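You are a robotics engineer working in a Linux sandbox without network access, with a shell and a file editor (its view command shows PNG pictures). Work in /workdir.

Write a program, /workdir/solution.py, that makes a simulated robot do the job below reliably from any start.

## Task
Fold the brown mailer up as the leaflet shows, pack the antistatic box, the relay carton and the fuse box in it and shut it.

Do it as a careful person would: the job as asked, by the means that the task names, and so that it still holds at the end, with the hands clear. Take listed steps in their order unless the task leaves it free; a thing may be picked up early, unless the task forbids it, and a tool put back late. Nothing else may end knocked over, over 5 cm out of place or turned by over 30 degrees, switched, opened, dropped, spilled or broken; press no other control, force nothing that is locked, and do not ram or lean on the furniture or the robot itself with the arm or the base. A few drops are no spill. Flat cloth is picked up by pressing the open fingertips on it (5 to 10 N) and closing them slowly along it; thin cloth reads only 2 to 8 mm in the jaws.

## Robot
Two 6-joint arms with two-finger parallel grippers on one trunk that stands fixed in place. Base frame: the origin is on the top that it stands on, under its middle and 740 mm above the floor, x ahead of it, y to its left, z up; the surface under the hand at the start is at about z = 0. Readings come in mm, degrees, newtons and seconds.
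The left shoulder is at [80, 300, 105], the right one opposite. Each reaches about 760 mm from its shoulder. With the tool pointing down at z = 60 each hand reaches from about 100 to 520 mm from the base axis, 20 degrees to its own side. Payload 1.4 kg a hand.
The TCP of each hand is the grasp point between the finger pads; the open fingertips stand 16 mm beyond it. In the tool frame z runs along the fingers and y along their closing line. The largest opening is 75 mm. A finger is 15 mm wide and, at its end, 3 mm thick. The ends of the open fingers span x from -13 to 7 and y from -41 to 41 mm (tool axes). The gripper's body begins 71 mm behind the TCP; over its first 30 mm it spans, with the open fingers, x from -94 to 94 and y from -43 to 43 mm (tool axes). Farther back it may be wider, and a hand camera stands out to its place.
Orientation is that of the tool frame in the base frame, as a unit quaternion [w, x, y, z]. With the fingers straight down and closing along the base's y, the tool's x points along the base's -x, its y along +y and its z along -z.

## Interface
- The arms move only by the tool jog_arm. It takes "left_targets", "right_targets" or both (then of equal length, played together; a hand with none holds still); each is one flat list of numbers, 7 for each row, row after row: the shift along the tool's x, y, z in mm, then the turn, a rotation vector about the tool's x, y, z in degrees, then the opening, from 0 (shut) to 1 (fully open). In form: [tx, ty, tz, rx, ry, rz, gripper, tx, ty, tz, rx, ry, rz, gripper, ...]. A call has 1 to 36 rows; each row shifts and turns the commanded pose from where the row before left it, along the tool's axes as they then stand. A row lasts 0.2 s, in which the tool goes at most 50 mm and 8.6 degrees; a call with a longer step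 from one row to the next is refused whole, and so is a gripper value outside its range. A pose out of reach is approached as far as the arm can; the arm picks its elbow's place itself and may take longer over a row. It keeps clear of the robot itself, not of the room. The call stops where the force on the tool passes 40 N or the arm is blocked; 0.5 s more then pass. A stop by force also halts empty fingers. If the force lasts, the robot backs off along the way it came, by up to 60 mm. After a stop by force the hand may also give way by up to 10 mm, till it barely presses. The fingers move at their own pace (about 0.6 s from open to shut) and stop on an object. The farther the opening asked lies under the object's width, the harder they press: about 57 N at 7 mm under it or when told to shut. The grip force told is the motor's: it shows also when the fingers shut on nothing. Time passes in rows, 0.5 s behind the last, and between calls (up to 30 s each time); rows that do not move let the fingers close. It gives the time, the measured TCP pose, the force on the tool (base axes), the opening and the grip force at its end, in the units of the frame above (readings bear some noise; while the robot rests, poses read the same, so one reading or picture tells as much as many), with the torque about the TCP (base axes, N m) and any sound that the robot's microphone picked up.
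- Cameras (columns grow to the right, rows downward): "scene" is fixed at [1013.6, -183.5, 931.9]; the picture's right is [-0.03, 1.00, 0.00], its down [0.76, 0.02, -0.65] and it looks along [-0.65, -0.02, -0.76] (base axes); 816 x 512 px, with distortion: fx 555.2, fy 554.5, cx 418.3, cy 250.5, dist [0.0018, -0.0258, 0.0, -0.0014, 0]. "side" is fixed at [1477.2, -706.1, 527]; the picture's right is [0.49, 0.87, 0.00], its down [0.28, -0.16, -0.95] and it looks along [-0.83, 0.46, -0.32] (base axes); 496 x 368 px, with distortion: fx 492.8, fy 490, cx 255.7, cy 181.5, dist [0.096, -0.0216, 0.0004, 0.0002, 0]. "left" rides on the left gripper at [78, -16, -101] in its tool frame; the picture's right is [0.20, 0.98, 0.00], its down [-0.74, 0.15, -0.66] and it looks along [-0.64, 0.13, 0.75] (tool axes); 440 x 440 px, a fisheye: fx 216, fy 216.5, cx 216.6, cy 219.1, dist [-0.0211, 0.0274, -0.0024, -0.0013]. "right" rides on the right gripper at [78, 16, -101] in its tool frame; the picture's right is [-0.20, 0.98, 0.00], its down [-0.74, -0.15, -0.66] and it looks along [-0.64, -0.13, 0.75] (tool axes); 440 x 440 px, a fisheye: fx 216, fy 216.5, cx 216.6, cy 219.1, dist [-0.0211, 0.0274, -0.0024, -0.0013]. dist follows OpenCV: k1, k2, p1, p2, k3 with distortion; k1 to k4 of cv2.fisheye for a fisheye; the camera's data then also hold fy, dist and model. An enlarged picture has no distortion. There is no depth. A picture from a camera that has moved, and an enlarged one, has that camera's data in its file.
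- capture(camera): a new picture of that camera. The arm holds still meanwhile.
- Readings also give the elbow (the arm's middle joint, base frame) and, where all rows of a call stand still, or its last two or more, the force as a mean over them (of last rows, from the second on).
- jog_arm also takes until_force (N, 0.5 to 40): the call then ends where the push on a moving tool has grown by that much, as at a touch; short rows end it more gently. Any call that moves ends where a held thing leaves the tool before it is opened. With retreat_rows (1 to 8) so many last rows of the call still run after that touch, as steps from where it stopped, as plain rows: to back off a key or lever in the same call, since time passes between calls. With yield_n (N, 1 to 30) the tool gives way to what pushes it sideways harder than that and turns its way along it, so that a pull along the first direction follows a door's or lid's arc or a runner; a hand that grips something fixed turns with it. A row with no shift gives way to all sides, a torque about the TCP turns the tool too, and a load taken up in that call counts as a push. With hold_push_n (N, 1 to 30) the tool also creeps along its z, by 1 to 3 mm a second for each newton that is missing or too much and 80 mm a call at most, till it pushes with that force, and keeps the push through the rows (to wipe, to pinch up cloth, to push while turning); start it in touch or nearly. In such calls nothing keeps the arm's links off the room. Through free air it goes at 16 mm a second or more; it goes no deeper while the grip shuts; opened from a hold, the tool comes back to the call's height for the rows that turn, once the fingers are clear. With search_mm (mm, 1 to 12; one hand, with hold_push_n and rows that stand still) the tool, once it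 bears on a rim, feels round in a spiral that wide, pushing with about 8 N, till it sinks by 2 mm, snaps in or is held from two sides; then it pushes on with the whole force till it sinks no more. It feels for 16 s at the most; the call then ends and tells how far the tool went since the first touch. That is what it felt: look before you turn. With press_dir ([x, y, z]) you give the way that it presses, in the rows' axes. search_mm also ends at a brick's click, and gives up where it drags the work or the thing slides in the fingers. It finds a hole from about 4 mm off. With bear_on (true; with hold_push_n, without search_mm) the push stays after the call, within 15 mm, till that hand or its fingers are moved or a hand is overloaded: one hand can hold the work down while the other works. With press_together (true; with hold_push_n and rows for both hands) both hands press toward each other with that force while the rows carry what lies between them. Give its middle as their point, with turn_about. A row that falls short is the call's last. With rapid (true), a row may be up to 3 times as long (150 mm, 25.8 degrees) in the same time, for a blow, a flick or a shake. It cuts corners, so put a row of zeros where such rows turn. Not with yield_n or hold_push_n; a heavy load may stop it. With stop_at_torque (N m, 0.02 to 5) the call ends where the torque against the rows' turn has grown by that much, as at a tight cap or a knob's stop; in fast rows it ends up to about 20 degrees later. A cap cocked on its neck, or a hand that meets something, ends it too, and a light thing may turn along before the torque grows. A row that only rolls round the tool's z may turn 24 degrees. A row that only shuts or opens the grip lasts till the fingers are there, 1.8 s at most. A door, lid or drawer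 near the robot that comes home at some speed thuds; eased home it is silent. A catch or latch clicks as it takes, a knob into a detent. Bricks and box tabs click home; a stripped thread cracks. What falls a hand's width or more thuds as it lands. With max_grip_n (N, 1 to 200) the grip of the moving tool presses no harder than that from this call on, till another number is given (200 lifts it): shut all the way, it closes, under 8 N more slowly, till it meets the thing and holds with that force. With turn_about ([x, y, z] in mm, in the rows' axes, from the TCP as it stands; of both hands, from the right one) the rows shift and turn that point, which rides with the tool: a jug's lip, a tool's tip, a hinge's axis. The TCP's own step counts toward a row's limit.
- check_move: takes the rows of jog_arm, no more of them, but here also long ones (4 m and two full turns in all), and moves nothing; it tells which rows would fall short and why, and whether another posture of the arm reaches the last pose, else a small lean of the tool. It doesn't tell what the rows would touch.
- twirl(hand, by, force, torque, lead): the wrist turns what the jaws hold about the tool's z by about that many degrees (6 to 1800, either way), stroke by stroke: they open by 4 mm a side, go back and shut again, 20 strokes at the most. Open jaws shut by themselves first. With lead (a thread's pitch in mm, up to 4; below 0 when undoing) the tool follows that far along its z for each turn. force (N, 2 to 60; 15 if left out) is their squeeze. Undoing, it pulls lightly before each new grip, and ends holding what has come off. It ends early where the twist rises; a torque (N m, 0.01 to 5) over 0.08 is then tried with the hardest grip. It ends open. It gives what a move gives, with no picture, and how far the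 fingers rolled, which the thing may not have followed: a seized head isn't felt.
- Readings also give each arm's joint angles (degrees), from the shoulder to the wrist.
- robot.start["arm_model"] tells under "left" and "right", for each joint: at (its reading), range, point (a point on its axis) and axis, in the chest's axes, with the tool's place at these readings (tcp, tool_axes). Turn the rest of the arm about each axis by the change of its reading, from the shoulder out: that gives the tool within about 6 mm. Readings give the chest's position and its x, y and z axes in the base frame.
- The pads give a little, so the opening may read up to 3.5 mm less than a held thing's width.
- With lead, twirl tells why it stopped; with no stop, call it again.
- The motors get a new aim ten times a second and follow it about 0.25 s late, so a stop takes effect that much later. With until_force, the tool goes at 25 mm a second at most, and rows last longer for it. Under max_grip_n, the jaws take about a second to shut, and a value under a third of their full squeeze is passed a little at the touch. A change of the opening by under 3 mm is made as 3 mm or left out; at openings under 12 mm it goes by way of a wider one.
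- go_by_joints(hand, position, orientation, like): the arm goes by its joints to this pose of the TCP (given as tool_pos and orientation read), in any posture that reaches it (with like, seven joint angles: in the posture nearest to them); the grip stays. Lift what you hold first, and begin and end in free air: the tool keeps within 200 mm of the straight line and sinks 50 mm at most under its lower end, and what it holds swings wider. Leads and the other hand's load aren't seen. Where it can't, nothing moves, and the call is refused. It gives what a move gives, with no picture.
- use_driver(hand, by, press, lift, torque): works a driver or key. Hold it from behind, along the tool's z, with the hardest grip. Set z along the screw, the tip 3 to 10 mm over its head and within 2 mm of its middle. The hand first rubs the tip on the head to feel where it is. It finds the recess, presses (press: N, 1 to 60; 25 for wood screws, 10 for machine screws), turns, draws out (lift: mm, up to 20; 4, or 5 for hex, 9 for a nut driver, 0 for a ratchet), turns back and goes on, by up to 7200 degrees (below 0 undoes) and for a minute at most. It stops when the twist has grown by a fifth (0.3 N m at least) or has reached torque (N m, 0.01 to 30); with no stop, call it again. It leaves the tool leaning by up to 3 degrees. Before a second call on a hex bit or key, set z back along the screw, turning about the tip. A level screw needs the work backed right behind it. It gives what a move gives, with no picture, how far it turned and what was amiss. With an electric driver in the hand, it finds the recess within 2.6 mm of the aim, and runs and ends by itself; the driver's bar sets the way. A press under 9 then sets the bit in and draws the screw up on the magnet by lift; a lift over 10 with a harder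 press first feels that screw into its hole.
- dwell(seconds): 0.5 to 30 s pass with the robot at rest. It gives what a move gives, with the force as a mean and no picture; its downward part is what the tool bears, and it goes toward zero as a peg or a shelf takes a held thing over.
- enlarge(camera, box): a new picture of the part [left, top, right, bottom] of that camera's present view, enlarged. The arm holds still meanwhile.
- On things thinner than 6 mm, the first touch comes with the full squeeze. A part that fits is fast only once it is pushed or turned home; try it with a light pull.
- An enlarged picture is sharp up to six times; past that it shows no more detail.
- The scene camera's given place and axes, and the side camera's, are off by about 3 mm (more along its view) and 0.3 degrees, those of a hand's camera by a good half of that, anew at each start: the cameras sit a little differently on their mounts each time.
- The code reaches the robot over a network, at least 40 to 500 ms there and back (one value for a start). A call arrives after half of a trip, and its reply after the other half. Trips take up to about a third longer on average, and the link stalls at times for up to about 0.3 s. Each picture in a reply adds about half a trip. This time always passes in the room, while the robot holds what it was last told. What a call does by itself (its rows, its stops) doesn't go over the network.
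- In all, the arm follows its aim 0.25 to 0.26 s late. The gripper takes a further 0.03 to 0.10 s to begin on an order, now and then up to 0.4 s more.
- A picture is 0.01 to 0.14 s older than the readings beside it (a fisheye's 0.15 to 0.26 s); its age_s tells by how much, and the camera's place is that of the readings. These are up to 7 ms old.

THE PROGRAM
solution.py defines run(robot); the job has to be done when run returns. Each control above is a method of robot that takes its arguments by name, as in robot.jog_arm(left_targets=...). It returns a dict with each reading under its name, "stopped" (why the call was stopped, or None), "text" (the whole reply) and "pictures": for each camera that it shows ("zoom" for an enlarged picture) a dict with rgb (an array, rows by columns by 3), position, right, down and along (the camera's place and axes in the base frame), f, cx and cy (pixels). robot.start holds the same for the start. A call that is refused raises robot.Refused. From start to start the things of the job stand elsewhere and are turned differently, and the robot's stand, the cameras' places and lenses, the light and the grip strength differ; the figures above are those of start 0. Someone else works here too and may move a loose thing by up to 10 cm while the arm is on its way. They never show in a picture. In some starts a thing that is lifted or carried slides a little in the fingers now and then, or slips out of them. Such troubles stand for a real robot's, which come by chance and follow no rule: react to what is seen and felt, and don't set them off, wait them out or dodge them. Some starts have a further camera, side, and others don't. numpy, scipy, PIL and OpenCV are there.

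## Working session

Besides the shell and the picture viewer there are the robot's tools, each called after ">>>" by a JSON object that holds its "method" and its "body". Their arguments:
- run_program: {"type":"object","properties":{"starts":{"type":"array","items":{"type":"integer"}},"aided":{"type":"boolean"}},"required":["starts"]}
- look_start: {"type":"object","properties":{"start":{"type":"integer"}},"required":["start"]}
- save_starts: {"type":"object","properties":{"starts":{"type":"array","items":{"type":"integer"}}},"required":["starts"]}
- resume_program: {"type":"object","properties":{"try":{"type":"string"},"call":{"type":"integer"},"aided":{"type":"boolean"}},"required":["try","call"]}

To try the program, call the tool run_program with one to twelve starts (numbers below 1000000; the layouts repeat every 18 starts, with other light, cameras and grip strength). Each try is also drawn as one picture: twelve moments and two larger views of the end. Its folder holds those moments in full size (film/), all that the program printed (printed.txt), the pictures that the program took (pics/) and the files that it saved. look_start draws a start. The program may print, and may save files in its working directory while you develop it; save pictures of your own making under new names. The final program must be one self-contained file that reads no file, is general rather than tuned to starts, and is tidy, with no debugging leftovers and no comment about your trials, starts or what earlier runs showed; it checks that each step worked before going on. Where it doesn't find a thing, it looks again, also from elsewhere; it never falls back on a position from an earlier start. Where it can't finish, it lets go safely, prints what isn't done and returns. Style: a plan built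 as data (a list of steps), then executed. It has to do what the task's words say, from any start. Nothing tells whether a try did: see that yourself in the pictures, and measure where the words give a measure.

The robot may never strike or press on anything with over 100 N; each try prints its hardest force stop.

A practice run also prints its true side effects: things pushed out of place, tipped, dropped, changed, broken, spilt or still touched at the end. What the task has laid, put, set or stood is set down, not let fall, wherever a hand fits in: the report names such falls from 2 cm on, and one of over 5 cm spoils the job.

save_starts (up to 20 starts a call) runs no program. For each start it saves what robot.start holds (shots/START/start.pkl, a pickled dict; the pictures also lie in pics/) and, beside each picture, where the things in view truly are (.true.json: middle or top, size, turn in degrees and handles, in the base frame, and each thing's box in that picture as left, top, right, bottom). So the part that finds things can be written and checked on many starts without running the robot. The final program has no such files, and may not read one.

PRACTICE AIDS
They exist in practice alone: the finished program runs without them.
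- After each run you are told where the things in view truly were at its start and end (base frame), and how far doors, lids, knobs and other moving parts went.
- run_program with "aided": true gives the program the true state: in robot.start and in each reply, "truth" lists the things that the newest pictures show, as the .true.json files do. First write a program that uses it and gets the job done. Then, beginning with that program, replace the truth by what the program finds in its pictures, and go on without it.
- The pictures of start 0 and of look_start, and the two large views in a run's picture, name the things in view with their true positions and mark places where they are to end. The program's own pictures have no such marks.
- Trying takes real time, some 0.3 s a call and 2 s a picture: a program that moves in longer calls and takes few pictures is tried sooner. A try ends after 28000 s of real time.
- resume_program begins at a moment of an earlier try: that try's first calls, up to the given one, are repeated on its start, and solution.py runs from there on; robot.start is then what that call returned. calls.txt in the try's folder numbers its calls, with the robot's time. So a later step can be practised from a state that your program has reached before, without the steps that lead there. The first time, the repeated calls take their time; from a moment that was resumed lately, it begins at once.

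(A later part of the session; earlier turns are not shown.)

>>> {"method": "run_program", "body": {"starts": [105,106,107,108,109,110,111,112,113,114,115,116], "aided": false}}

```text
start 105: the program ran to its end; ended at 1178 s after 656 calls; force stops 0; side effects: none; picture: runs/074_start105/film.png
truly, at the start (base frame, mm): brown mailer middle [282.0, 257.0, 2.0], turned 82.0 degrees; antistatic box middle [331.0, -174.0, 9.0], turned 116.0 degrees; brown mailer inside top [278.0, 257.0, 3.0], turned 82.0 degrees; relay carton middle [134.0, -42.0, 9.0], turned -96.0 degrees; fuse box middle [219.0, -155.0, 9.0], turned 1.0 degrees; brown mailer front wall middle [381.0, 243.0, 2.0], turned to 0.0 degrees (shut 90.0, open 0.0); brown mailer right front ear middle [399.0, 376.0, 2.0], turned to -0.0 degrees (shut 90.0, open 0.0); brown mailer right outer wall middle [301.0, 398.0, 2.0], turned to 0.0 degrees (shut 90.0, open 0.0); brown mailer right wall top middle [307.0, 435.0, 2.0], turned to 0.0 degrees (shut 90.0, open 0.0); brown mailer left front ear middle [361.0, 109.0, 2.0], turned to -0.0 degrees (shut 90.0, open 0.0); brown mailer right inner wall middle [312.0, 471.0, 2.0], turned to 0.0 degrees (shut 90.0, open 0.0); brown mailer back wall middle [182.0, 271.0, 2.0], turned to -0.0 degrees (shut 90.0, open 0.0); brown mailer right back ear middle [202.0, 404.0, 2.0], turned to 0.0 degrees (shut 90.0, open 0.0); brown mailer left outer wall middle [262.0, 116.0, 2.0], turned to 0.0 degrees (shut 90.0, open 0.0); brown mailer left wall top middle [256.0, 79.0, 2.0], turned to 0.0 degrees (shut 90.0, open 0.0); brown mailer left back ear middle [164.0, 137.0, 2.0], turned to 0.0 degrees (shut 90.0, open 0.0)
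truly, at the end (base frame, mm): brown mailer middle [372.0, 40.0, 2.0], turned 91.0 degrees; antistatic box middle [345.0, 11.0, 12.0], turned -89.0 degrees; brown mailer inside top [368.0, 40.0, 3.0], turned 91.0 degrees; relay carton middle [396.0, 82.0, 12.0], turned -88.0 degrees; fuse box middle [405.0, -7.0, 12.0], turned 90.0 degrees; brown mailer right wall top middle [371.0, 145.0, 69.0], turned to 93.9 degrees (shut 90.0, open 0.0); brown mailer left wall top middle [374.0, -65.0, 69.0], turned to 92.1 degrees (shut 90.0, open 0.0); brown mailer right outer wall middle [371.0, 148.0, 36.0], turned to 89.6 degrees (shut 90.0, open 0.0); brown mailer right front ear middle [408.0, 146.0, 35.0], turned to 89.6 degrees (shut 90.0, open 0.0); brown mailer right lid wing middle [371.0, 136.0, 42.0], turned to 91.9 degrees (shut 90.0, open 0.0); brown mailer left outer wall middle [374.0, -69.0, 36.0], turned to 89.6 degrees (shut 90.0, open 0.0); brown mailer right inner wall middle [371.0, 141.0, 36.0], turned to 85.5 degrees (shut 90.0, open 0.0); brown mailer left front ear middle [410.0, -65.0, 35.0], turned to 89.6 degrees (shut 90.0, open 0.0); brown mailer left lid wing middle [373.0, -57.0, 42.0], turned to 91.1 degrees (shut 90.0, open 0.0); brown mailer left inner wall middle [374.0, -61.0, 36.0], turned to 87.3 degrees (shut 90.0, open 0.0); brown mailer right back ear middle [335.0, 145.0, 34.0], turned to 89.6 degrees (shut 90.0, open 0.0)
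truly, parts that move: brown mailer front wall turns from 90 (shut) to 0 (open) degrees: 0 at the start, 0 to 160.8 on the way, 89.2 at the end; brown mailer right front ear turns from 90 (shut) to 0 (open) degrees: -0 at the start, -76.2 to 152.3 on the way, 89.6 at the end; brown mailer right outer wall turns from 90 (shut) to 0 (open) degrees: 0 at the start, -4.6 to 90.4 on the way, 89.6 at the end; brown mailer right wall top turns from 90 (shut) to 0 (open) degrees: 0 at the start, -1.3 to 98.4 on the way, 93.9 at the end; brown mailer left front ear turns from 90 (shut) to 0 (open) degrees: -0 at the start, -76.2 to 161.5 on the way, 89.6 at the end; brown mailer right inner wall turns from 90 (shut) to 0 (open) degrees: 0 at the start, 0 to 114.2 on the way, 85.5 at the end; brown mailer back wall turns from 90 (shut) to 0 (open) degrees: -0 at the start, -0.1 to 91.1 on the way, 91.1 at the end; brown mailer right back ear turns from 90 (shut) to 0 (open) degrees: 0 at the start, -70.7 to 159.5 on the way, 89.6 at the end

start 106: the program ran to its end; ended at 1397 s after 679 calls; force stops 0; side effects: none; picture: runs/074_start106/film.png
truly, at the start (base frame, mm): brown mailer middle [326.0, 269.0, 2.0], turned 71.0 degrees; antistatic box middle [86.0, 96.0, 9.0], turned 172.0 degrees; brown mailer inside top [322.0, 270.0, 3.0], turned 71.0 degrees; relay carton middle [379.0, -155.0, 9.0], turned 18.0 degrees; fuse box middle [441.0, -42.0, 9.0], turned 98.0 degrees; brown mailer front wall middle [421.0, 236.0, 2.0], turned to 0.0 degrees (shut 90.0, open 0.0); brown mailer right front ear middle [464.0, 364.0, 2.0], turned to -0.0 degrees (shut 90.0, open 0.0); brown mailer right outer wall middle [372.0, 404.0, 2.0], turned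 to 0.0 degrees (shut 90.0, open 0.0); brown mailer right wall top middle [384.0, 439.0, 2.0], turned to 0.0 degrees (shut 90.0, open 0.0); brown mailer back wall middle [231.0, 302.0, 2.0], turned to -0.0 degrees (shut 90.0, open 0.0); brown mailer right inner wall middle [396.0, 474.0, 2.0], turned to 0.0 degrees (shut 90.0, open 0.0); brown mailer right back ear middle [276.0, 429.0, 2.0], turned to 0.0 degrees (shut 90.0, open 0.0); brown mailer left front ear middle [376.0, 109.0, 2.0], turned to -0.0 degrees (shut 90.0, open 0.0); brown mailer left outer wall middle [280.0, 134.0, 2.0], turned to 0.0 degrees (shut 90.0, open 0.0); brown mailer left wall top middle [268.0, 99.0, 2.0], turned to 0.0 degrees (shut 90.0, open 0.0); brown mailer left back ear middle [189.0, 173.0, 2.0], turned to 0.0 degrees (shut 90.0, open 0.0)
truly, at the end (base frame, mm): brown mailer middle [371.0, 41.0, 2.0], turned 88.0 degrees; antistatic box middle [337.0, 20.0, 12.0], turned -95.0 degrees; brown mailer inside top [367.0, 41.0, 3.0], turned 88.0 degrees; relay carton middle [396.0, 88.0, 12.0], turned 88.0 degrees; fuse box middle [397.0, -2.0, 12.0], turned 87.0 degrees; brown mailer right wall top middle [375.0, 146.0, 69.0], turned to 93.8 degrees (shut 90.0, open 0.0); brown mailer left wall top middle [367.0, -65.0, 69.0], turned to 93.2 degrees (shut 90.0, open 0.0); brown mailer right outer wall middle [375.0, 149.0, 36.0], turned to 89.6 degrees (shut 90.0, open 0.0); brown mailer right front ear middle [411.0, 144.0, 35.0], turned to 89.6 degrees (shut 90.0, open 0.0); brown mailer left outer wall middle [366.0, -68.0, 36.0], turned to 89.6 degrees (shut 90.0, open 0.0); brown mailer right lid wing middle [374.0, 136.0, 42.0], turned to 94.1 degrees (shut 90.0, open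 0.0); brown mailer left front ear middle [403.0, -66.0, 35.0], turned to 89.6 degrees (shut 90.0, open 0.0); brown mailer right inner wall middle [374.0, 142.0, 36.0], turned to 85.6 degrees (shut 90.0, open 0.0); brown mailer left lid wing middle [367.0, -55.0, 42.0], turned to 92.7 degrees (shut 90.0, open 0.0); brown mailer left inner wall middle [367.0, -61.0, 36.0], turned to 86.2 degrees (shut 90.0, open 0.0); brown mailer right back ear middle [339.0, 147.0, 34.0], turned to 89.6 degrees (shut 90.0, open 0.0)
truly, parts that move: brown mailer front wall turns from 90 (shut) to 0 (open) degrees: 0 at the start, 0 to 147.3 on the way, 89.3 at the end; brown mailer right front ear turns from 90 (shut) to 0 (open) degrees: -0 at the start, -27.9 to 151.3 on the way, 89.6 at the end; brown mailer right outer wall turns from 90 (shut) to 0 (open) degrees: 0 at the start, -3.3 to 90.4 on the way, 89.6 at the end; brown mailer right wall top turns from 90 (shut) to 0 (open) degrees: 0 at the start, -1 to 98.3 on the way, 93.8 at the end; brown mailer back wall turns from 90 (shut) to 0 (open) degrees: -0 at the start, -0.1 to 91.1 on the way, 91.1 at the end; brown mailer right inner wall turns from 90 (shut) to 0 (open) degrees: 0 at the start, 0 to 114.6 on the way, 85.6 at the end; brown mailer right back ear turns from 90 (shut) to 0 (open) degrees: 0 at the start, -76.2 to 164.1 on the way, 89.6 at the end; brown mailer left front ear turns from 90 (shut) to 0 (open) degrees: -0 at the start, -27.9 to 160.6 on the way, 89.6 at the end

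start 107: the program ran to its end; ended at 1327 s after 652 calls; force stops 0; side effects: none; picture: runs/074_start107/film.png
truly, at the start (base frame, mm): brown mailer middle [305.0, 212.0, 2.0], turned 83.0 degrees; antistatic box middle [364.0, -275.0, 9.0], turned -27.0 degrees; brown mailer inside top [301.0, 212.0, 3.0], turned 83.0 degrees; relay carton middle [409.0, -85.0, 9.0], turned -151.0 degrees; fuse box middle [131.0, -38.0, 9.0], turned 134.0 degrees; brown mailer right front ear middle [420.0, 333.0, 2.0], turned to -0.0 degrees (shut 90.0, open 0.0); brown mailer right outer wall middle [323.0, 353.0, 2.0], turned to 0.0 degrees (shut 90.0, open 0.0); brown mailer front wall middle [404.0, 199.0, 2.0], turned to 0.0 degrees (shut 90.0, open 0.0); brown mailer right wall top middle [328.0, 390.0, 2.0], turned to 0.0 degrees (shut 90.0, open 0.0); brown mailer right inner wall middle [332.0, 427.0, 2.0], turned to 0.0 degrees (shut 90.0, open 0.0); brown mailer right back ear middle [224.0, 358.0, 2.0], turned to 0.0 degrees (shut 90.0, open 0.0); brown mailer back wall middle [205.0, 225.0, 2.0], turned to -0.0 degrees (shut 90.0, open 0.0); brown mailer left front ear middle [386.0, 66.0, 2.0], turned to -0.0 degrees (shut 90.0, open 0.0); brown mailer left outer wall middle [287.0, 71.0, 2.0], turned to 0.0 degrees (shut 90.0, open 0.0); brown mailer right lid wing middle [121.0, 359.0, 2.0], turned to 0.0 degrees (shut 90.0, open 0.0); brown mailer left wall top middle [282.0, 34.0, 2.0], turned to 0.0 degrees (shut 90.0, open 0.0)
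truly, at the end (base frame, mm): brown mailer middle [356.0, 39.0, 2.0], turned 89.0 degrees; antistatic box middle [322.0, 14.0, 12.0], turned 87.0 degrees; brown mailer inside top [352.0, 39.0, 3.0], turned 89.0 degrees; relay carton middle [380.0, 84.0, 12.0], turned -90.0 degrees; fuse box middle [384.0, -7.0, 12.0], turned -91.0 degrees; brown mailer right wall top middle [357.0, 144.0, 69.0], turned to 93.8 degrees (shut 90.0, open 0.0); brown mailer left wall top middle [355.0, -66.0, 69.0], turned to 93.0 degrees (shut 90.0, open 0.0); brown mailer right outer wall middle [357.0, 148.0, 36.0], turned to 89.6 degrees (shut 90.0, open 0.0); brown mailer right front ear middle [394.0, 144.0, 35.0], turned to 89.6 degrees (shut 90.0, open 0.0); brown mailer left outer wall middle [355.0, -69.0, 36.0], turned to 89.6 degrees (shut 90.0, open 0.0); brown mailer left front ear middle [391.0, -66.0, 35.0], turned to 89.6 degrees (shut 90.0, open 0.0); brown mailer right lid wing middle [357.0, 135.0, 42.0], turned to 92.4 degrees (shut 90.0, open 0.0); brown mailer right inner wall middle [357.0, 141.0, 36.0], turned to 85.6 degrees (shut 90.0, open 0.0); brown mailer left lid wing middle [355.0, -57.0, 42.0], turned to 91.8 degrees (shut 90.0, open 0.0); brown mailer left inner wall middle [355.0, -62.0, 36.0], turned to 86.4 degrees (shut 90.0, open 0.0); brown mailer right back ear middle [321.0, 145.0, 34.0], turned to 89.6 degrees (shut 90.0, open 0.0)
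truly, parts that move: brown mailer right front ear turns from 90 (shut) to 0 (open) degrees: -0 at the start, -27.5 to 151.3 on the way, 89.6 at the end; brown mailer right outer wall turns from 90 (shut) to 0 (open) degrees: 0 at the start, -4.5 to 90.4 on the way, 89.6 at the end; brown mailer front wall turns from 90 (shut) to 0 (open) degrees: 0 at the start, 0 to 146.6 on the way, 89.3 at the end; brown mailer right wall top turns from 90 (shut) to 0 (open) degrees: 0 at the start, -0.8 to 98.4 on the way, 93.8 at the end; brown mailer right inner wall turns from 90 (shut) to 0 (open) degrees: 0 at the start, -0.1 to 114.9 on the way, 85.6 at the end; brown mailer right back ear turns from 90 (shut) to 0 (open) degrees: 0 at the start, -75.1 to 166.5 on the way, 89.6 at the end; brown mailer back wall turns from 90 (shut) to 0 (open) degrees: -0 at the start, -0.1 to 91.1 on the way, 91.1 at the end; brown mailer left front ear turns from 90 (shut) to 0 (open) degrees: -0 at the start, -27.5 to 160.7 on the way, 89.6 at the end

start 108: the program ran to its end; ended at 1129 s after 664 calls; force stops 0; side effects: none; picture: runs/074_start108/film.png
truly, at the start (base frame, mm): brown mailer middle [294.0, -70.0, 2.0], turned 100.0 degrees; antistatic box middle [561.0, -452.0, 9.0], turned -44.0 degrees; brown mailer inside top [290.0, -71.0, 3.0], turned 100.0 degrees; relay carton middle [516.0, -112.0, 9.0], turned 39.0 degrees; fuse box middle [452.0, -293.0, 9.0], turned -65.0 degrees; brown mailer left inner wall middle [331.0, -283.0, 2.0], turned to 0.0 degrees (shut 90.0, open 0.0); brown mailer left wall top middle [325.0, -247.0, 2.0], turned to 0.0 degrees (shut 90.0, open 0.0); brown mailer left front ear middle [415.0, -186.0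, 2.0], turned to -0.0 degrees (shut 90.0, open 0.0); brown mailer left outer wall middle [318.0, -210.0, 2.0], turned to 0.0 degrees (shut 90.0, open 0.0); brown mailer left back ear middle [219.0, -220.0, 2.0], turned to 0.0 degrees (shut 90.0, open 0.0); brown mailer right inner wall middle [257.0, 144.0, 2.0], turned to 0.0 degrees (shut 90.0, open 0.0); brown mailer right front ear middle [368.0, 80.0, 2.0], turned to -0.0 degrees (shut 90.0, open 0.0); brown mailer right wall top middle [263.0, 107.0, 2.0], turned to 0.0 degrees (shut 90.0, open 0.0); brown mailer front wall middle [393.0, -53.0, 2.0], turned to 0.0 degrees (shut 90.0, open 0.0); brown mailer right outer wall middle [269.0, 71.0, 2.0], turned to 0.0 degrees (shut 90.0, open 0.0); brown mailer left lid wing middle [117.0, -225.0, 2.0], turned to 0.0 degrees (shut 90.0, open 0.0)
truly, at the end (base frame, mm): brown mailer middle [336.0, -34.0, 2.0], turned 92.0 degrees; antistatic box middle [300.0, -43.0, 12.0], turned 93.0 degrees; brown mailer inside top [332.0, -34.0, 3.0], turned 92.0 degrees; relay carton middle [365.0, 14.0, 12.0], turned 91.0 degrees; fuse box middle [363.0, -79.0, 12.0], turned 92.0 degrees; brown mailer left wall top middle [340.0, -139.0, 69.0], turned to 93.6 degrees (shut 90.0, open 0.0); brown mailer right wall top middle [332.0, 71.0, 69.0], turned to 92.4 degrees (shut 90.0, open 0.0); brown mailer left outer wall middle [341.0, -142.0, 36.0], turned to 89.6 degrees (shut 90.0, open 0.0); brown mailer right outer wall middle [332.0, 75.0, 36.0], turned to 89.6 degrees (shut 90.0, open 0.0); brown mailer right front ear middle [369.0, 73.0, 35.0], turned to 89.6 degrees (shut 90.0, open 0.0); brown mailer left front ear middle [377.0, -137.0, 35.0], turned to 89.6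 degrees (shut 90.0, open 0.0); brown mailer right lid wing middle [332.0, 63.0, 42.0], turned to 91.4 degrees (shut 90.0, open 0.0); brown mailer left lid wing middle [340.0, -129.0, 42.0], turned to 94.1 degrees (shut 90.0, open 0.0); brown mailer left inner wall middle [340.0, -135.0, 36.0], turned to 85.7 degrees (shut 90.0, open 0.0); brown mailer right inner wall middle [332.0, 68.0, 36.0], turned to 87.0 degrees (shut 90.0, open 0.0); brown mailer left back ear middle [305.0, -140.0, 34.0], turned to 89.6 degrees (shut 90.0, open 0.0)
truly, parts that move: brown mailer left inner wall turns from 90 (shut) to 0 (open) degrees: 0 at the start, 0 to 111.9 on the way, 85.7 at the end; brown mailer left wall top turns from 90 (shut) to 0 (open) degrees: 0 at the start, -1.6 to 98.3 on the way, 93.6 at the end; brown mailer left front ear turns from 90 (shut) to 0 (open) degrees: -0 at the start, -27.8 to 151.6 on the way, 89.6 at the end; brown mailer left outer wall turns from 90 (shut) to 0 (open) degrees: 0 at the start, -0.4 to 90.4 on the way, 89.6 at the end; brown mailer left back ear turns from 90 (shut) to 0 (open) degrees: 0 at the start, -74.8 to 170.3 on the way, 89.6 at the end; brown mailer right inner wall turns from 90 (shut) to 0 (open) degrees: 0 at the start, -0.1 to 115.7 on the way, 87 at the end; brown mailer right front ear turns from 90 (shut) to 0 (open) degrees: -0 at the start, -27.8 to 164.5 on the way, 89.6 at the end; brown mailer right wall top turns from 90 (shut) to 0 (open) degrees: 0 at the start, 0 to 99.4 on the way, 92.4 at the end
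pack the relay carton: the relay carton is not in the fingers

start 109: the program ran to its end; ended at 1193 s after 656 calls; force stops 0; side effects: none; picture: runs/074_start109/film.png
truly, at the start (base frame, mm): brown mailer middle [274.0, 231.0, 2.0], turned 112.0 degrees; antistatic box middle [121.0, -80.0, 9.0], turned -18.0 degrees; brown mailer inside top [270.0, 230.0, 3.0], turned 112.0 degrees; relay carton middle [329.0, -202.0, 9.0], turned 40.0 degrees; fuse box middle [414.0, -94.0, 9.0], turned 42.0 degrees; brown mailer front wall middle [367.0, 269.0, 2.0], turned to 0.0 degrees (shut 90.0, open 0.0); brown mailer right front ear middle [315.0, 393.0, 2.0], turned to -0.0 degrees (shut 90.0, open 0.0); brown mailer left front ear middle [416.0, 143.0, 2.0], turned to -0.0 degrees (shut 90.0, open 0.0); brown mailer right outer wall middle [221.0, 363.0, 2.0], turned to 0.0 degrees (shut 90.0, open 0.0); brown mailer left outer wall middle [327.0, 99.0, 2.0], turned to 0.0 degrees (shut 90.0, open 0.0); brown mailer right wall top middle [207.0, 398.0, 2.0], turned to 0.0 degrees (shut 90.0, open 0.0); brown mailer left wall top middle [341.0, 64.0, 2.0], turned to 0.0 degrees (shut 90.0, open 0.0); brown mailer back wall middle [180.0, 194.0, 2.0], turned to -0.0 degrees (shut 90.0, open 0.0); brown mailer right inner wall middle [193.0, 432.0, 2.0], turned to 0.0 degrees (shut 90.0, open 0.0); brown mailer right back ear middle [131.0, 319.0, 2.0], turned to 0.0 degrees (shut 90.0, open 0.0); brown mailer left inner wall middle [355.0, 30.0, 2.0], turned to 0.0 degrees (shut 90.0, open 0.0)
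truly, at the end (base frame, mm): brown mailer middle [342.0, 36.0, 2.0], turned 89.0 degrees; antistatic box middle [310.0, 12.0, 12.0], turned -93.0 degrees; brown mailer inside top [338.0, 36.0, 3.0], turned 89.0 degrees; relay carton middle [369.0, 80.0, 12.0], turned 89.0 degrees; fuse box middle [371.0, -12.0, 12.0], turned 89.0 degrees; brown mailer left wall top middle [339.0, -69.0, 69.0], turned to 92.2 degrees (shut 90.0, open 0.0); brown mailer right wall top middle [344.0, 141.0, 69.0], turned to 93.6 degrees (shut 90.0, open 0.0); brown mailer left outer wall middle [339.0, -73.0, 36.0], turned to 89.6 degrees (shut 90.0, open 0.0); brown mailer left front ear middle [376.0, -70.0, 35.0], turned to 89.6 degrees (shut 90.0, open 0.0); brown mailer right outer wall middle [344.0, 144.0, 36.0], turned to 89.6 degrees (shut 90.0, open 0.0); brown mailer right front ear middle [381.0, 140.0, 35.0], turned to 89.6 degrees (shut 90.0, open 0.0); brown mailer left lid wing middle [339.0, -59.0, 42.0], turned to 93.7 degrees (shut 90.0, open 0.0); brown mailer left inner wall middle [339.0, -65.0, 36.0], turned to 87.2 degrees (shut 90.0, open 0.0); brown mailer right lid wing middle [344.0, 132.0, 42.0], turned to 91.8 degrees (shut 90.0, open 0.0); brown mailer right inner wall middle [344.0, 137.0, 36.0], turned to 85.7 degrees (shut 90.0, open 0.0); brown mailer right back ear middle [308.0, 142.0, 34.0], turned to 89.6 degrees (shut 90.0, open 0.0)
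truly, parts that move: brown mailer front wall turns from 90 (shut) to 0 (open) degrees: 0 at the start, 0 to 159 on the way, 89.3 at the end; brown mailer right front ear turns from 90 (shut) to 0 (open) degrees: -0 at the start, -70.1 to 151.9 on the way, 89.6 at the end; brown mailer left front ear turns from 90 (shut) to 0 (open) degrees: -0 at the start, -70.1 to 151.7 on the way, 89.6 at the end; brown mailer right outer wall turns from 90 (shut) to 0 (open) degrees: 0 at the start, -1.1 to 90.4 on the way, 89.6 at the end; brown mailer left outer wall turns from 90 (shut) to 0 (open) degrees: 0 at the start, -0.1 to 90.4 on the way, 89.6 at the end; brown mailer right wall top turns from 90 (shut) to 0 (open) degrees: 0 at the start, -2.2 to 99 on the way, 93.6 at the end; brown mailer left wall top turns from 90 (shut) to 0 (open) degrees: 0 at the start, -1.1 to 99.4 on the way, 92.2 at the end; brown mailer back wall turns from 90 (shut) to 0 (open) degrees: -0 at the start, -0.1 to 91.1 on the way, 91.1 at the end

start 110: the program ran to its end; ended at 1242 s after 657 calls; force stops 1, the hardest at 40 N; side effects: none; picture: runs/074_start110/film.png
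truly, at the start (base frame, mm): brown mailer middle [307.0, 226.0, 2.0], turned 90.0 degrees; antistatic box middle [378.0, -204.0, 9.0], turned 66.0 degrees; brown mailer inside top [303.0, 226.0, 3.0], turned 90.0 degrees; relay carton middle [251.0, -230.0, 9.0], turned -166.0 degrees; fuse box middle [319.0, -94.0, 9.0], turned -144.0 degrees; brown mailer right front ear middle [406.0, 361.0, 2.0], turned to -0.0 degrees (shut 90.0, open 0.0); brown mailer front wall middle [408.0, 227.0, 2.0], turned to 0.0 degrees (shut 90.0, open 0.0); brown mailer right outer wall middle [307.0, 369.0, 2.0], turned to 0.0 degrees (shut 90.0, open 0.0); brown mailer right wall top middle [307.0, 406.0, 2.0], turned to 0.0 degrees (shut 90.0, open 0.0); brown mailer right inner wall middle [306.0, 443.0, 2.0], turned to 0.0 degrees (shut 90.0, open 0.0); brown mailer right back ear middle [208.0, 361.0, 2.0], turned to 0.0 degrees (shut 90.0, open 0.0); brown mailer back wall middle [207.0, 226.0, 2.0], turned to -0.0 degrees (shut 90.0, open 0.0); brown mailer left front ear middle [407.0, 92.0, 2.0], turned to -0.0 degrees (shut 90.0, open 0.0); brown mailer left outer wall middle [308.0, 84.0, 2.0], turned to 0.0 degrees (shut 90.0, open 0.0); brown mailer left wall top middle [308.0, 46.0, 2.0], turned to 0.0 degrees (shut 90.0, open 0.0); brown mailer left back ear middle [209.0, 91.0, 2.0], turned to 0.0 degrees (shut 90.0, open 0.0)
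truly, at the end (base frame, mm): brown mailer middle [349.0, 43.0, 2.0], turned 92.0 degrees; antistatic box middle [320.0, 16.0, 12.0], turned 93.0 degrees; brown mailer inside top [345.0, 43.0, 3.0], turned 92.0 degrees; relay carton middle [373.0, 89.0, 12.0], turned -88.0 degrees; fuse box middle [381.0, -5.0, 12.0], turned -84.0 degrees; brown mailer right wall top middle [345.0, 148.0, 69.0], turned to 93.1 degrees (shut 90.0, open 0.0); brown mailer left wall top middle [354.0, -62.0, 69.0], turned to 91.7 degrees (shut 90.0, open 0.0); brown mailer right outer wall middle [345.0, 151.0, 36.0], turned to 89.6 degrees (shut 90.0, open 0.0); brown mailer left outer wall middle [354.0, -66.0, 36.0], turned to 89.6 degrees (shut 90.0, open 0.0); brown mailer right front ear middle [382.0, 149.0, 35.0], turned to 89.6 degrees (shut 90.0, open 0.0); brown mailer left front ear middle [390.0, -61.0, 35.0], turned to 89.6 degrees (shut 90.0, open 0.0); brown mailer right lid wing middle [345.0, 139.0, 42.0], turned to 92.3 degrees (shut 90.0, open 0.0); brown mailer left lid wing middle [353.0, -54.0, 42.0], turned to 90.7 degrees (shut 90.0, open 0.0); brown mailer right inner wall middle [345.0, 144.0, 36.0], turned to 86.3 degrees (shut 90.0, open 0.0); brown mailer left inner wall middle [353.0, -58.0, 36.0], turned to 87.7 degrees (shut 90.0, open 0.0); brown mailer right back ear middle [309.0, 146.0, 34.0], turned to 89.6 degrees (shut 90.0, open 0.0)
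truly, parts that move: brown mailer right front ear turns from 90 (shut) to 0 (open) degrees: -0 at the start, -33 to 151.4 on the way, 89.6 at the end; brown mailer front wall turns from 90 (shut) to 0 (open) degrees: 0 at the start, 0 to 148.6 on the way, 89.2 at the end; brown mailer right outer wall turns from 90 (shut) to 0 (open) degrees: 0 at the start, -2.6 to 90.4 on the way, 89.6 at the end; brown mailer right wall top turns from 90 (shut) to 0 (open) degrees: 0 at the start, -1.5 to 99 on the way, 93.1 at the end; brown mailer right inner wall turns from 90 (shut) to 0 (open) degrees: 0 at the start, -0.1 to 115.8 on the way, 86.3 at the end; brown mailer right back ear turns from 90 (shut) to 0 (open) degrees: 0 at the start, -73.8 to 166.9 on the way, 89.6 at the end; brown mailer back wall turns from 90 (shut) to 0 (open) degrees: -0 at the start, -0.1 to 91.1 on the way, 91.1 at the end; brown mailer left front ear turns from 90 (shut) to 0 (open) degrees: -0 at the start, -33 to 159.1 on the way, 89.6 at the end

start 111: the program ran to its end; ended at 1197 s after 728 calls; force stops 0; side effects: none; picture: runs/074_start111/film.png
truly, at the start (base frame, mm): brown mailer middle [266.0, 218.0, 2.0], turned 19.0 degrees; antistatic box middle [388.0, -221.0, 9.0], turned 47.0 degrees; brown mailer inside top [264.0, 222.0, 3.0], turned 19.0 degrees; relay carton middle [248.0, -111.0, 9.0], turned -56.0 degrees; fuse box middle [347.0, -53.0, 9.0], turned -115.0 degrees; brown mailer right outer wall middle [400.0, 265.0, 2.0], turned to 0.0 degrees (shut 90.0, open 0.0); brown mailer right wall top middle [435.0, 278.0, 2.0], turned to 0.0 degrees (shut 90.0, open 0.0); brown mailer right inner wall middle [470.0, 290.0, 2.0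], turned to 0.0 degrees (shut 90.0, open 0.0); brown mailer right back ear middle [360.0, 356.0, 2.0], turned to 0.0 degrees (shut 90.0, open 0.0); brown mailer right front ear middle [426.0, 169.0, 2.0], turned to -0.0 degrees (shut 90.0, open 0.0); brown mailer back wall middle [232.0, 313.0, 2.0], turned to -0.0 degrees (shut 90.0, open 0.0); brown mailer right lid wing middle [314.0, 448.0, 2.0], turned to 0.0 degrees (shut 90.0, open 0.0); brown mailer front wall middle [299.0, 123.0, 2.0], turned to 0.0 degrees (shut 90.0, open 0.0); brown mailer lid middle [199.0, 406.0, 2.0], turned to 0.0 degrees (shut 90.0, open 0.0); brown mailer left back ear middle [105.0, 267.0, 2.0], turned to 0.0 degrees (shut 90.0, open 0.0); brown mailer left outer wall middle [131.0, 171.0, 2.0], turned to 0.0 degrees (shut 90.0, open 0.0)
truly, at the end (base frame, mm): brown mailer middle [349.0, 36.0, 2.0], turned 81.0 degrees; antistatic box middle [313.0, 17.0, 12.0], turned 81.0 degrees; brown mailer inside top [345.0, 36.0, 3.0], turned 81.0 degrees; relay carton middle [380.0, 77.0, 12.0], turned 80.0 degrees; fuse box middle [369.0, -14.0, 12.0], turned -99.0 degrees; brown mailer right wall top middle [366.0, 140.0, 69.0], turned to 94.3 degrees (shut 90.0, open 0.0); brown mailer left wall top middle [332.0, -68.0, 69.0], turned to 92.1 degrees (shut 90.0, open 0.0); brown mailer right outer wall middle [366.0, 143.0, 36.0], turned to 89.6 degrees (shut 90.0, open 0.0); brown mailer right front ear middle [402.0, 134.0, 35.0], turned to 89.6 degrees (shut 90.0, open 0.0); brown mailer right lid wing middle [364.0, 131.0, 42.0], turned to 91.4 degrees (shut 90.0, open 0.0); brown mailer right inner wall middle [365.0, 136.0, 36.0], turned to 85.1 degrees (shut 90.0, open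 0.0); brown mailer left outer wall middle [332.0, -71.0, 36.0], turned to 89.6 degrees (shut 90.0, open 0.0); brown mailer left front ear middle [369.0, -74.0, 35.0], turned to 89.6 degrees (shut 90.0, open 0.0); brown mailer left lid wing middle [334.0, -60.0, 42.0], turned to 89.2 degrees (shut 90.0, open 0.0); brown mailer left inner wall middle [333.0, -64.0, 36.0], turned to 87.3 degrees (shut 90.0, open 0.0); brown mailer right back ear middle [330.0, 145.0, 34.0], turned to 89.6 degrees (shut 90.0, open 0.0)
truly, parts that move: brown mailer right outer wall turns from 90 (shut) to 0 (open) degrees: 0 at the start, -2.7 to 90.4 on the way, 89.6 at the end; brown mailer right wall top turns from 90 (shut) to 0 (open) degrees: 0 at the start, -1.7 to 98.4 on the way, 94.3 at the end; brown mailer right inner wall turns from 90 (shut) to 0 (open) degrees: 0 at the start, 0 to 113.7 on the way, 85.1 at the end; brown mailer right back ear turns from 90 (shut) to 0 (open) degrees: 0 at the start, -75.2 to 156.5 on the way, 89.6 at the end; brown mailer right front ear turns from 90 (shut) to 0 (open) degrees: -0 at the start, -28.8 to 153.2 on the way, 89.6 at the end; brown mailer back wall turns from 90 (shut) to 0 (open) degrees: -0 at the start, -0.1 to 91.1 on the way, 91.1 at the end; brown mailer right lid wing turns from 90 (shut) to 0 (open) degrees: 0 at the start, -0.4 to 168.2 on the way, 91.4 at the end; brown mailer front wall turns from 90 (shut) to 0 (open) degrees: 0 at the start, 0 to 147.5 on the way, 89.2 at the end
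set the things aside: the antistatic box is not in the fingers

start 112: the program ran to its end; ended at 1239 s after 649 calls; force stops 0; side effects: none; picture: runs/074_start112/film.png
truly, at the start (base frame, mm): brown mailer middle [147.0, 81.0, 2.0], turned 132.0 degrees; antistatic box middle [575.0, -264.0, 9.0], turned 94.0 degrees; brown mailer inside top [144.0, 79.0, 3.0], turned 132.0 degrees; relay carton middle [347.0, -322.0, 9.0], turned 53.0 degrees; fuse box middle [495.0, -134.0, 9.0], turned -19.0 degrees; brown mailer front wall middle [222.0, 148.0, 2.0], turned to 0.0 degrees (shut 90.0, open 0.0); brown mailer left inner wall middle [291.0, -81.0, 2.0], turned to 0.0 degrees (shut 90.0, open 0.0); brown mailer left front ear middle [311.0, 46.0, 2.0], turned to -0.0 degrees (shut 90.0, open 0.0); brown mailer right front ear middle [131.0, 248.0, 2.0], turned to -0.0 degrees (shut 90.0, open 0.0); brown mailer left wall top middle [266.0, -53.0, 2.0], turned to 0.0 degrees (shut 90.0, open 0.0); brown mailer left outer wall middle [241.0, -25.0, 2.0], turned to 0.0 degrees (shut 90.0, open 0.0); brown mailer left back ear middle [162.0, -85.0, 2.0], turned to 0.0 degrees (shut 90.0, open 0.0); brown mailer left lid wing middle [78.0, -143.0, 2.0], turned to 0.0 degrees (shut 90.0, open 0.0); brown mailer right outer wall middle [52.0, 188.0, 2.0], turned to 0.0 degrees (shut 90.0, open 0.0); brown mailer right wall top middle [27.0, 216.0, 2.0], turned to 0.0 degrees (shut 90.0, open 0.0); brown mailer right inner wall middle [3.0, 244.0, 2.0], turned to 0.0 degrees (shut 90.0, open 0.0)
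truly, at the end (base frame, mm): brown mailer middle [346.0, -36.0, 2.0], turned 91.0 degrees; antistatic box middle [318.0, -66.0, 12.0], turned -90.0 degrees; brown mailer inside top [342.0, -37.0, 3.0], turned 91.0 degrees; relay carton middle [372.0, 7.0, 12.0], turned 91.0 degrees; fuse box middle [378.0, -85.0, 12.0], turned 91.0 degrees; brown mailer left wall top middle [348.0, -142.0, 69.0], turned to 94.2 degrees (shut 90.0, open 0.0); brown mailer right wall top middle [344.0, 69.0, 69.0], turned to 92.8 degrees (shut 90.0, open 0.0); brown mailer left outer wall middle [348.0, -145.0, 36.0], turned to 89.6 degrees (shut 90.0, open 0.0); brown mailer left front ear middle [385.0, -141.0, 35.0], turned to 89.6 degrees (shut 90.0, open 0.0); brown mailer right outer wall middle [344.0, 72.0, 36.0], turned to 89.6 degrees (shut 90.0, open 0.0); brown mailer right front ear middle [381.0, 69.0, 35.0], turned to 89.6 degrees (shut 90.0, open 0.0); brown mailer left lid wing middle [348.0, -132.0, 42.0], turned to 93.7 degrees (shut 90.0, open 0.0); brown mailer left inner wall middle [348.0, -138.0, 36.0], turned to 85.1 degrees (shut 90.0, open 0.0); brown mailer right lid wing middle [344.0, 59.0, 42.0], turned to 94.4 degrees (shut 90.0, open 0.0); brown mailer right inner wall middle [344.0, 65.0, 36.0], turned to 86.5 degrees (shut 90.0, open 0.0); brown mailer left back ear middle [312.0, -142.0, 34.0], turned to 89.6 degrees (shut 90.0, open 0.0)
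truly, parts that move: brown mailer front wall turns from 90 (shut) to 0 (open) degrees: 0 at the start, 0 to 147.1 on the way, 89.3 at the end; brown mailer left inner wall turns from 90 (shut) to 0 (open) degrees: 0 at the start, 0 to 114.8 on the way, 85.1 at the end; brown mailer left front ear turns from 90 (shut) to 0 (open) degrees: -0 at the start, -27.9 to 151.2 on the way, 89.6 at the end; brown mailer right front ear turns from 90 (shut) to 0 (open) degrees: -0 at the start, -27.9 to 164.1 on the way, 89.6 at the end; brown mailer left wall top turns from 90 (shut) to 0 (open) degrees: 0 at the start, -1.2 to 98.2 on the way, 94.2 at the end; brown mailer left outer wall turns from 90 (shut) to 0 (open) degrees: 0 at the start, -1.6 to 90.4 on the way, 89.6 at the end; brown mailer left back ear turns from 90 (shut) to 0 (open) degrees: 0 at the start, -75 to 162.1 on the way, 89.6 at the end; brown mailer left lid wing turns from 90 (shut) to 0 (open) degrees: 0 at the start, -1.4 to 168.2 on the way, 93.7 at the end

start 113: the program ran to its end; ended at 1113 s after 651 calls; force stops 0; side effects: none; picture: runs/074_start113/film.png
truly, at the start (base frame, mm): brown mailer middle [239.0, -148.0, 2.0], turned 167.0 degrees; antistatic box middle [491.0, -236.0, 11.0], turned -125.0 degrees; brown mailer inside top [238.0, -152.0, 3.0], turned 167.0 degrees; relay carton middle [601.0, -319.0, 9.0], turned 104.0 degrees; fuse box middle [456.0, -353.0, 9.0], turned -32.0 degrees; brown mailer left back ear middle [349.0, -274.0, 2.0], turned to 0.0 degrees (shut 90.0, open 0.0); brown mailer left wall top middle [415.0, -187.0, 2.0], turned to -0.0 degrees (shut 90.0, open 0.0); brown mailer left inner wall middle [451.0, -195.0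, 2.0], turned to -0.0 degrees (shut 90.0, open 0.0); brown mailer left lid wing middle [315.0, -370.0, 2.0], turned to 0.0 degrees (shut 90.0, open 0.0); brown mailer left outer wall middle [378.0, -179.0, 2.0], turned to -0.0 degrees (shut 90.0, open 0.0); brown mailer back wall middle [217.0, -246.0, 2.0], turned to 0.0 degrees (shut 90.0, open 0.0); brown mailer lid middle [195.0, -342.0, 2.0], turned to -0.0 degrees (shut 90.0, open 0.0); brown mailer left front ear middle [393.0, -81.0, 2.0], turned to -0.0 degrees (shut 90.0, open 0.0); brown mailer tuck flap middle [174.0, -435.0, 2.0], turned to -0.0 degrees (shut 90.0, open 0.0); brown mailer front wall middle [261.0, -50.0, 2.0], turned to -0.0 degrees (shut 90.0, open 0.0); brown mailer right back ear middle [86.0, -215.0, 2.0], turned to 0.0 degrees (shut 90.0, open 0.0)
truly, at the end (base frame, mm): brown mailer middle [355.0, -38.0, 2.0], turned 89.0 degrees; antistatic box middle [321.0, -64.0, 12.0], turned -93.0 degrees; brown mailer inside top [351.0, -37.0, 3.0], turned 89.0 degrees; relay carton middle [380.0, 3.0, 12.0], turned -91.0 degrees; fuse box middle [380.0, -88.0, 12.0], turned 88.0 degrees; brown mailer right wall top middle [358.0, 68.0, 69.0], turned to 92.0 degrees (shut 90.0, open 0.0); brown mailer left wall top middle [353.0, -143.0, 69.0], turned to 93.4 degrees (shut 90.0, open 0.0); brown mailer right outer wall middle [358.0, 71.0, 36.0], turned to 89.6 degrees (shut 90.0, open 0.0); brown mailer right front ear middle [395.0, 67.0, 35.0], turned to 89.6 degrees (shut 90.0, open 0.0); brown mailer right lid wing middle [358.0, 58.0, 42.0], turned to 92.1 degrees (shut 90.0, open 0.0); brown mailer right inner wall middle [358.0, 64.0, 36.0], turned to 87.4 degrees (shut 90.0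, open 0.0); brown mailer left outer wall middle [352.0, -146.0, 36.0], turned to 89.6 degrees (shut 90.0, open 0.0); brown mailer left front ear middle [389.0, -144.0, 35.0], turned to 89.6 degrees (shut 90.0, open 0.0); brown mailer left lid wing middle [353.0, -134.0, 42.0], turned to 91.0 degrees (shut 90.0, open 0.0); brown mailer right back ear middle [322.0, 68.0, 34.0], turned to 89.6 degrees (shut 90.0, open 0.0); brown mailer left inner wall middle [353.0, -139.0, 36.0], turned to 86.0 degrees (shut 90.0, open 0.0)
truly, parts that move: brown mailer left back ear turns from 90 (shut) to 0 (open) degrees: 0 at the start, -73.6 to 164.4 on the way, 89.6 at the end; brown mailer left wall top turns from 90 (shut) to 0 (open) degrees: -0 at the start, -1.5 to 98.4 on the way, 93.4 at the end; brown mailer left inner wall turns from 90 (shut) to 0 (open) degrees: -0 at the start, -0 to 115.7 on the way, 86 at the end; brown mailer left lid wing turns from 90 (shut) to 0 (open) degrees: 0 at the start, -0.5 to 168.1 on the way, 91 at the end; brown mailer left outer wall turns from 90 (shut) to 0 (open) degrees: -0 at the start, -4 to 90.4 on the way, 89.6 at the end; brown mailer back wall turns from 90 (shut) to 0 (open) degrees: 0 at the start, -0.1 to 91.1 on the way, 91.1 at the end; brown mailer lid turns from 90 (shut) to 0 (open) degrees: -0 at the start, -42.1 to 91 on the way, 90.9 at the end; brown mailer left front ear turns from 90 (shut) to 0 (open) degrees: -0 at the start, -76.2 to 151.2 on the way, 89.6 at the end

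start 114: the program ran to its end; ended at 1099 s after 662 calls; force stops 0; side effects: none; picture: runs/074_start114/film.png
truly, at the start (base frame, mm): brown mailer middle [278.0, 157.0, 2.0], turned 114.0 degrees; antistatic box middle [199.0, -180.0, 9.0], turned -79.0 degrees; brown mailer inside top [274.0, 156.0, 3.0], turned 114.0 degrees; relay carton middle [355.0, -259.0, 9.0], turned 39.0 degrees; fuse box middle [290.0, -140.0, 9.0], turned 115.0 degrees; brown mailer right front ear middle [315.0, 321.0, 2.0], turned to -0.0 degrees (shut 90.0, open 0.0); brown mailer front wall middle [370.0, 198.0, 2.0], turned to 0.0 degrees (shut 90.0, open 0.0); brown mailer right outer wall middle [221.0, 288.0, 2.0], turned to 0.0 degrees (shut 90.0, open 0.0); brown mailer right wall top middle [206.0, 322.0, 2.0], turned to 0.0 degrees (shut 90.0, open 0.0); brown mailer right inner wall middle [191.0, 356.0, 2.0], turned to 0.0 degrees (shut 90.0, open 0.0); brown mailer left front ear middle [423.0, 73.0, 2.0], turned to -0.0 degrees (shut 90.0, open 0.0); brown mailer left inner wall middle [364.0, -41.0, 2.0], turned to 0.0 degrees (shut 90.0, open 0.0); brown mailer right back ear middle [133.0, 242.0, 2.0], turned to 0.0 degrees (shut 90.0, open 0.0); brown mailer left outer wall middle [335.0, 27.0, 2.0], turned to 0.0 degrees (shut 90.0, open 0.0); brown mailer back wall middle [185.0, 117.0, 2.0], turned to -0.0 degrees (shut 90.0, open 0.0); brown mailer left wall top middle [349.0, -7.0, 2.0], turned to 0.0 degrees (shut 90.0, open 0.0)
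truly, at the end (base frame, mm): brown mailer middle [367.0, 33.0, 2.0], turned 89.0 degrees; antistatic box middle [338.0, 5.0, 12.0], turned 88.0 degrees; brown mailer inside top [363.0, 33.0, 3.0], turned 89.0 degrees; relay carton middle [395.0, 73.0, 12.0], turned 90.0 degrees; fuse box middle [398.0, -17.0, 12.0], turned -92.0 degrees; brown mailer left wall top middle [366.0, -72.0, 69.0], turned to 92.3 degrees (shut 90.0, open 0.0); brown mailer right wall top middle [368.0, 138.0, 69.0], turned to 93.4 degrees (shut 90.0, open 0.0); brown mailer left outer wall middle [366.0, -75.0, 36.0], turned to 89.6 degrees (shut 90.0, open 0.0); brown mailer right outer wall middle [368.0, 142.0, 36.0], turned to 89.6 degrees (shut 90.0, open 0.0); brown mailer left front ear middle [403.0, -72.0, 35.0], turned to 89.6 degrees (shut 90.0, open 0.0); brown mailer right front ear middle [405.0, 138.0, 35.0], turned to 89.6 degrees (shut 90.0, open 0.0); brown mailer left lid wing middle [366.0, -62.0, 42.0], turned to 93.3 degrees (shut 90.0, open 0.0); brown mailer right lid wing middle [368.0, 128.0, 42.0], turned to 93.9 degrees (shut 90.0, open 0.0); brown mailer left inner wall middle [366.0, -68.0, 36.0], turned to 87.1 degrees (shut 90.0, open 0.0); brown mailer right inner wall middle [368.0, 135.0, 36.0], turned to 86.0 degrees (shut 90.0, open 0.0); brown mailer right back ear middle [332.0, 139.0, 34.0], turned to 89.6 degrees (shut 90.0, open 0.0)
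truly, parts that move: brown mailer right front ear turns from 90 (shut) to 0 (open) degrees: -0 at the start, -29 to 150.4 on the way, 89.6 at the end; brown mailer front wall turns from 90 (shut) to 0 (open) degrees: 0 at the start, 0 to 147.5 on the way, 89.3 at the end; brown mailer right outer wall turns from 90 (shut) to 0 (open) degrees: 0 at the start, -1 to 90.4 on the way, 89.6 at the end; brown mailer right wall top turns from 90 (shut) to 0 (open) degrees: 0 at the start, -1.1 to 99.3 on the way, 93.4 at the end; brown mailer right inner wall turns from 90 (shut) to 0 (open) degrees: 0 at the start, 0 to 115.7 on the way, 86 at the end; brown mailer left front ear turns from 90 (shut) to 0 (open) degrees: -0 at the start, -29 to 163.9 on the way, 89.6 at the end; brown mailer left inner wall turns from 90 (shut) to 0 (open) degrees: 0 at the start, 0 to 116 on the way, 87.1 at the end; brown mailer right back ear turns from 90 (shut) to 0 (open) degrees: 0 at the start, -72.6 to 167 on the way, 89.6 at the end

start 115: the program ran to its end; ended at 1147 s after 629 calls; force stops 0; side effects: none; picture: runs/074_start115/film.png
truly, at the start (base frame, mm): brown mailer middle [257.0, 270.0, 2.0], turned 100.0 degrees; antistatic box middle [412.0, -245.0, 9.0], turned -63.0 degrees; brown mailer inside top [253.0, 269.0, 3.0], turned 100.0 degrees; relay carton middle [153.0, 25.0, 9.0], turned 96.0 degrees; fuse box middle [302.0, -254.0, 9.0], turned 50.0 degrees; brown mailer front wall middle [355.0, 288.0, 2.0], turned to 0.0 degrees (shut 90.0, open 0.0); brown mailer right front ear middle [330.0, 420.0, 2.0], turned to -0.0 degrees (shut 90.0, open 0.0); brown mailer left front ear middle [378.0, 155.0, 2.0], turned to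 -0.0 degrees (shut 90.0, open 0.0); brown mailer right outer wall middle [231.0, 410.0, 2.0], turned to 0.0 degrees (shut 90.0, open 0.0); brown mailer left outer wall middle [282.0, 130.0, 2.0], turned to 0.0 degrees (shut 90.0, open 0.0); brown mailer right wall top middle [225.0, 447.0, 2.0], turned to 0.0 degrees (shut 90.0, open 0.0); brown mailer left wall top middle [289.0, 93.0, 2.0], turned to 0.0 degrees (shut 90.0, open 0.0); brown mailer back wall middle [158.0, 252.0, 2.0], turned to -0.0 degrees (shut 90.0, open 0.0); brown mailer right inner wall middle [218.0, 483.0, 2.0], turned to 0.0 degrees (shut 90.0, open 0.0); brown mailer left inner wall middle [295.0, 57.0, 2.0], turned to 0.0 degrees (shut 90.0, open 0.0); brown mailer right back ear middle [135.0, 385.0, 2.0], turned to 0.0 degrees (shut 90.0, open 0.0)
truly, at the end (base frame, mm): brown mailer middle [328.0, 24.0, 2.0], turned 85.0 degrees; antistatic box middle [292.0, 2.0, 12.0], turned -97.0 degrees; brown mailer inside top [324.0, 25.0, 3.0], turned 85.0 degrees; relay carton middle [356.0, 68.0, 12.0], turned 86.0 degrees; fuse box middle [348.0, -25.0, 12.0], turned 84.0 degrees; brown mailer right wall top middle [338.0, 129.0, 69.0], turned to 93.7 degrees (shut 90.0, open 0.0); brown mailer left wall top middle [319.0, -80.0, 69.0], turned to 92.6 degrees (shut 90.0, open 0.0); brown mailer right outer wall middle [338.0, 133.0, 36.0], turned to 89.6 degrees (shut 90.0, open 0.0); brown mailer left outer wall middle [319.0, -84.0, 36.0], turned to 89.6 degrees (shut 90.0, open 0.0); brown mailer right front ear middle [374.0, 126.0, 35.0], turned to 89.6 degrees (shut 90.0, open 0.0); brown mailer left front ear middle [356.0, -83.0, 35.0], turned to 89.6 degrees (shut 90.0, open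 0.0); brown mailer left lid wing middle [320.0, -72.0, 42.0], turned to 90.8 degrees (shut 90.0, open 0.0); brown mailer right inner wall middle [337.0, 125.0, 36.0], turned to 85.7 degrees (shut 90.0, open 0.0); brown mailer right lid wing middle [337.0, 118.0, 42.0], turned to 96.4 degrees (shut 90.0, open 0.0); brown mailer left inner wall middle [320.0, -77.0, 36.0], turned to 86.8 degrees (shut 90.0, open 0.0); brown mailer right back ear middle [302.0, 132.0, 34.0], turned to 89.6 degrees (shut 90.0, open 0.0)
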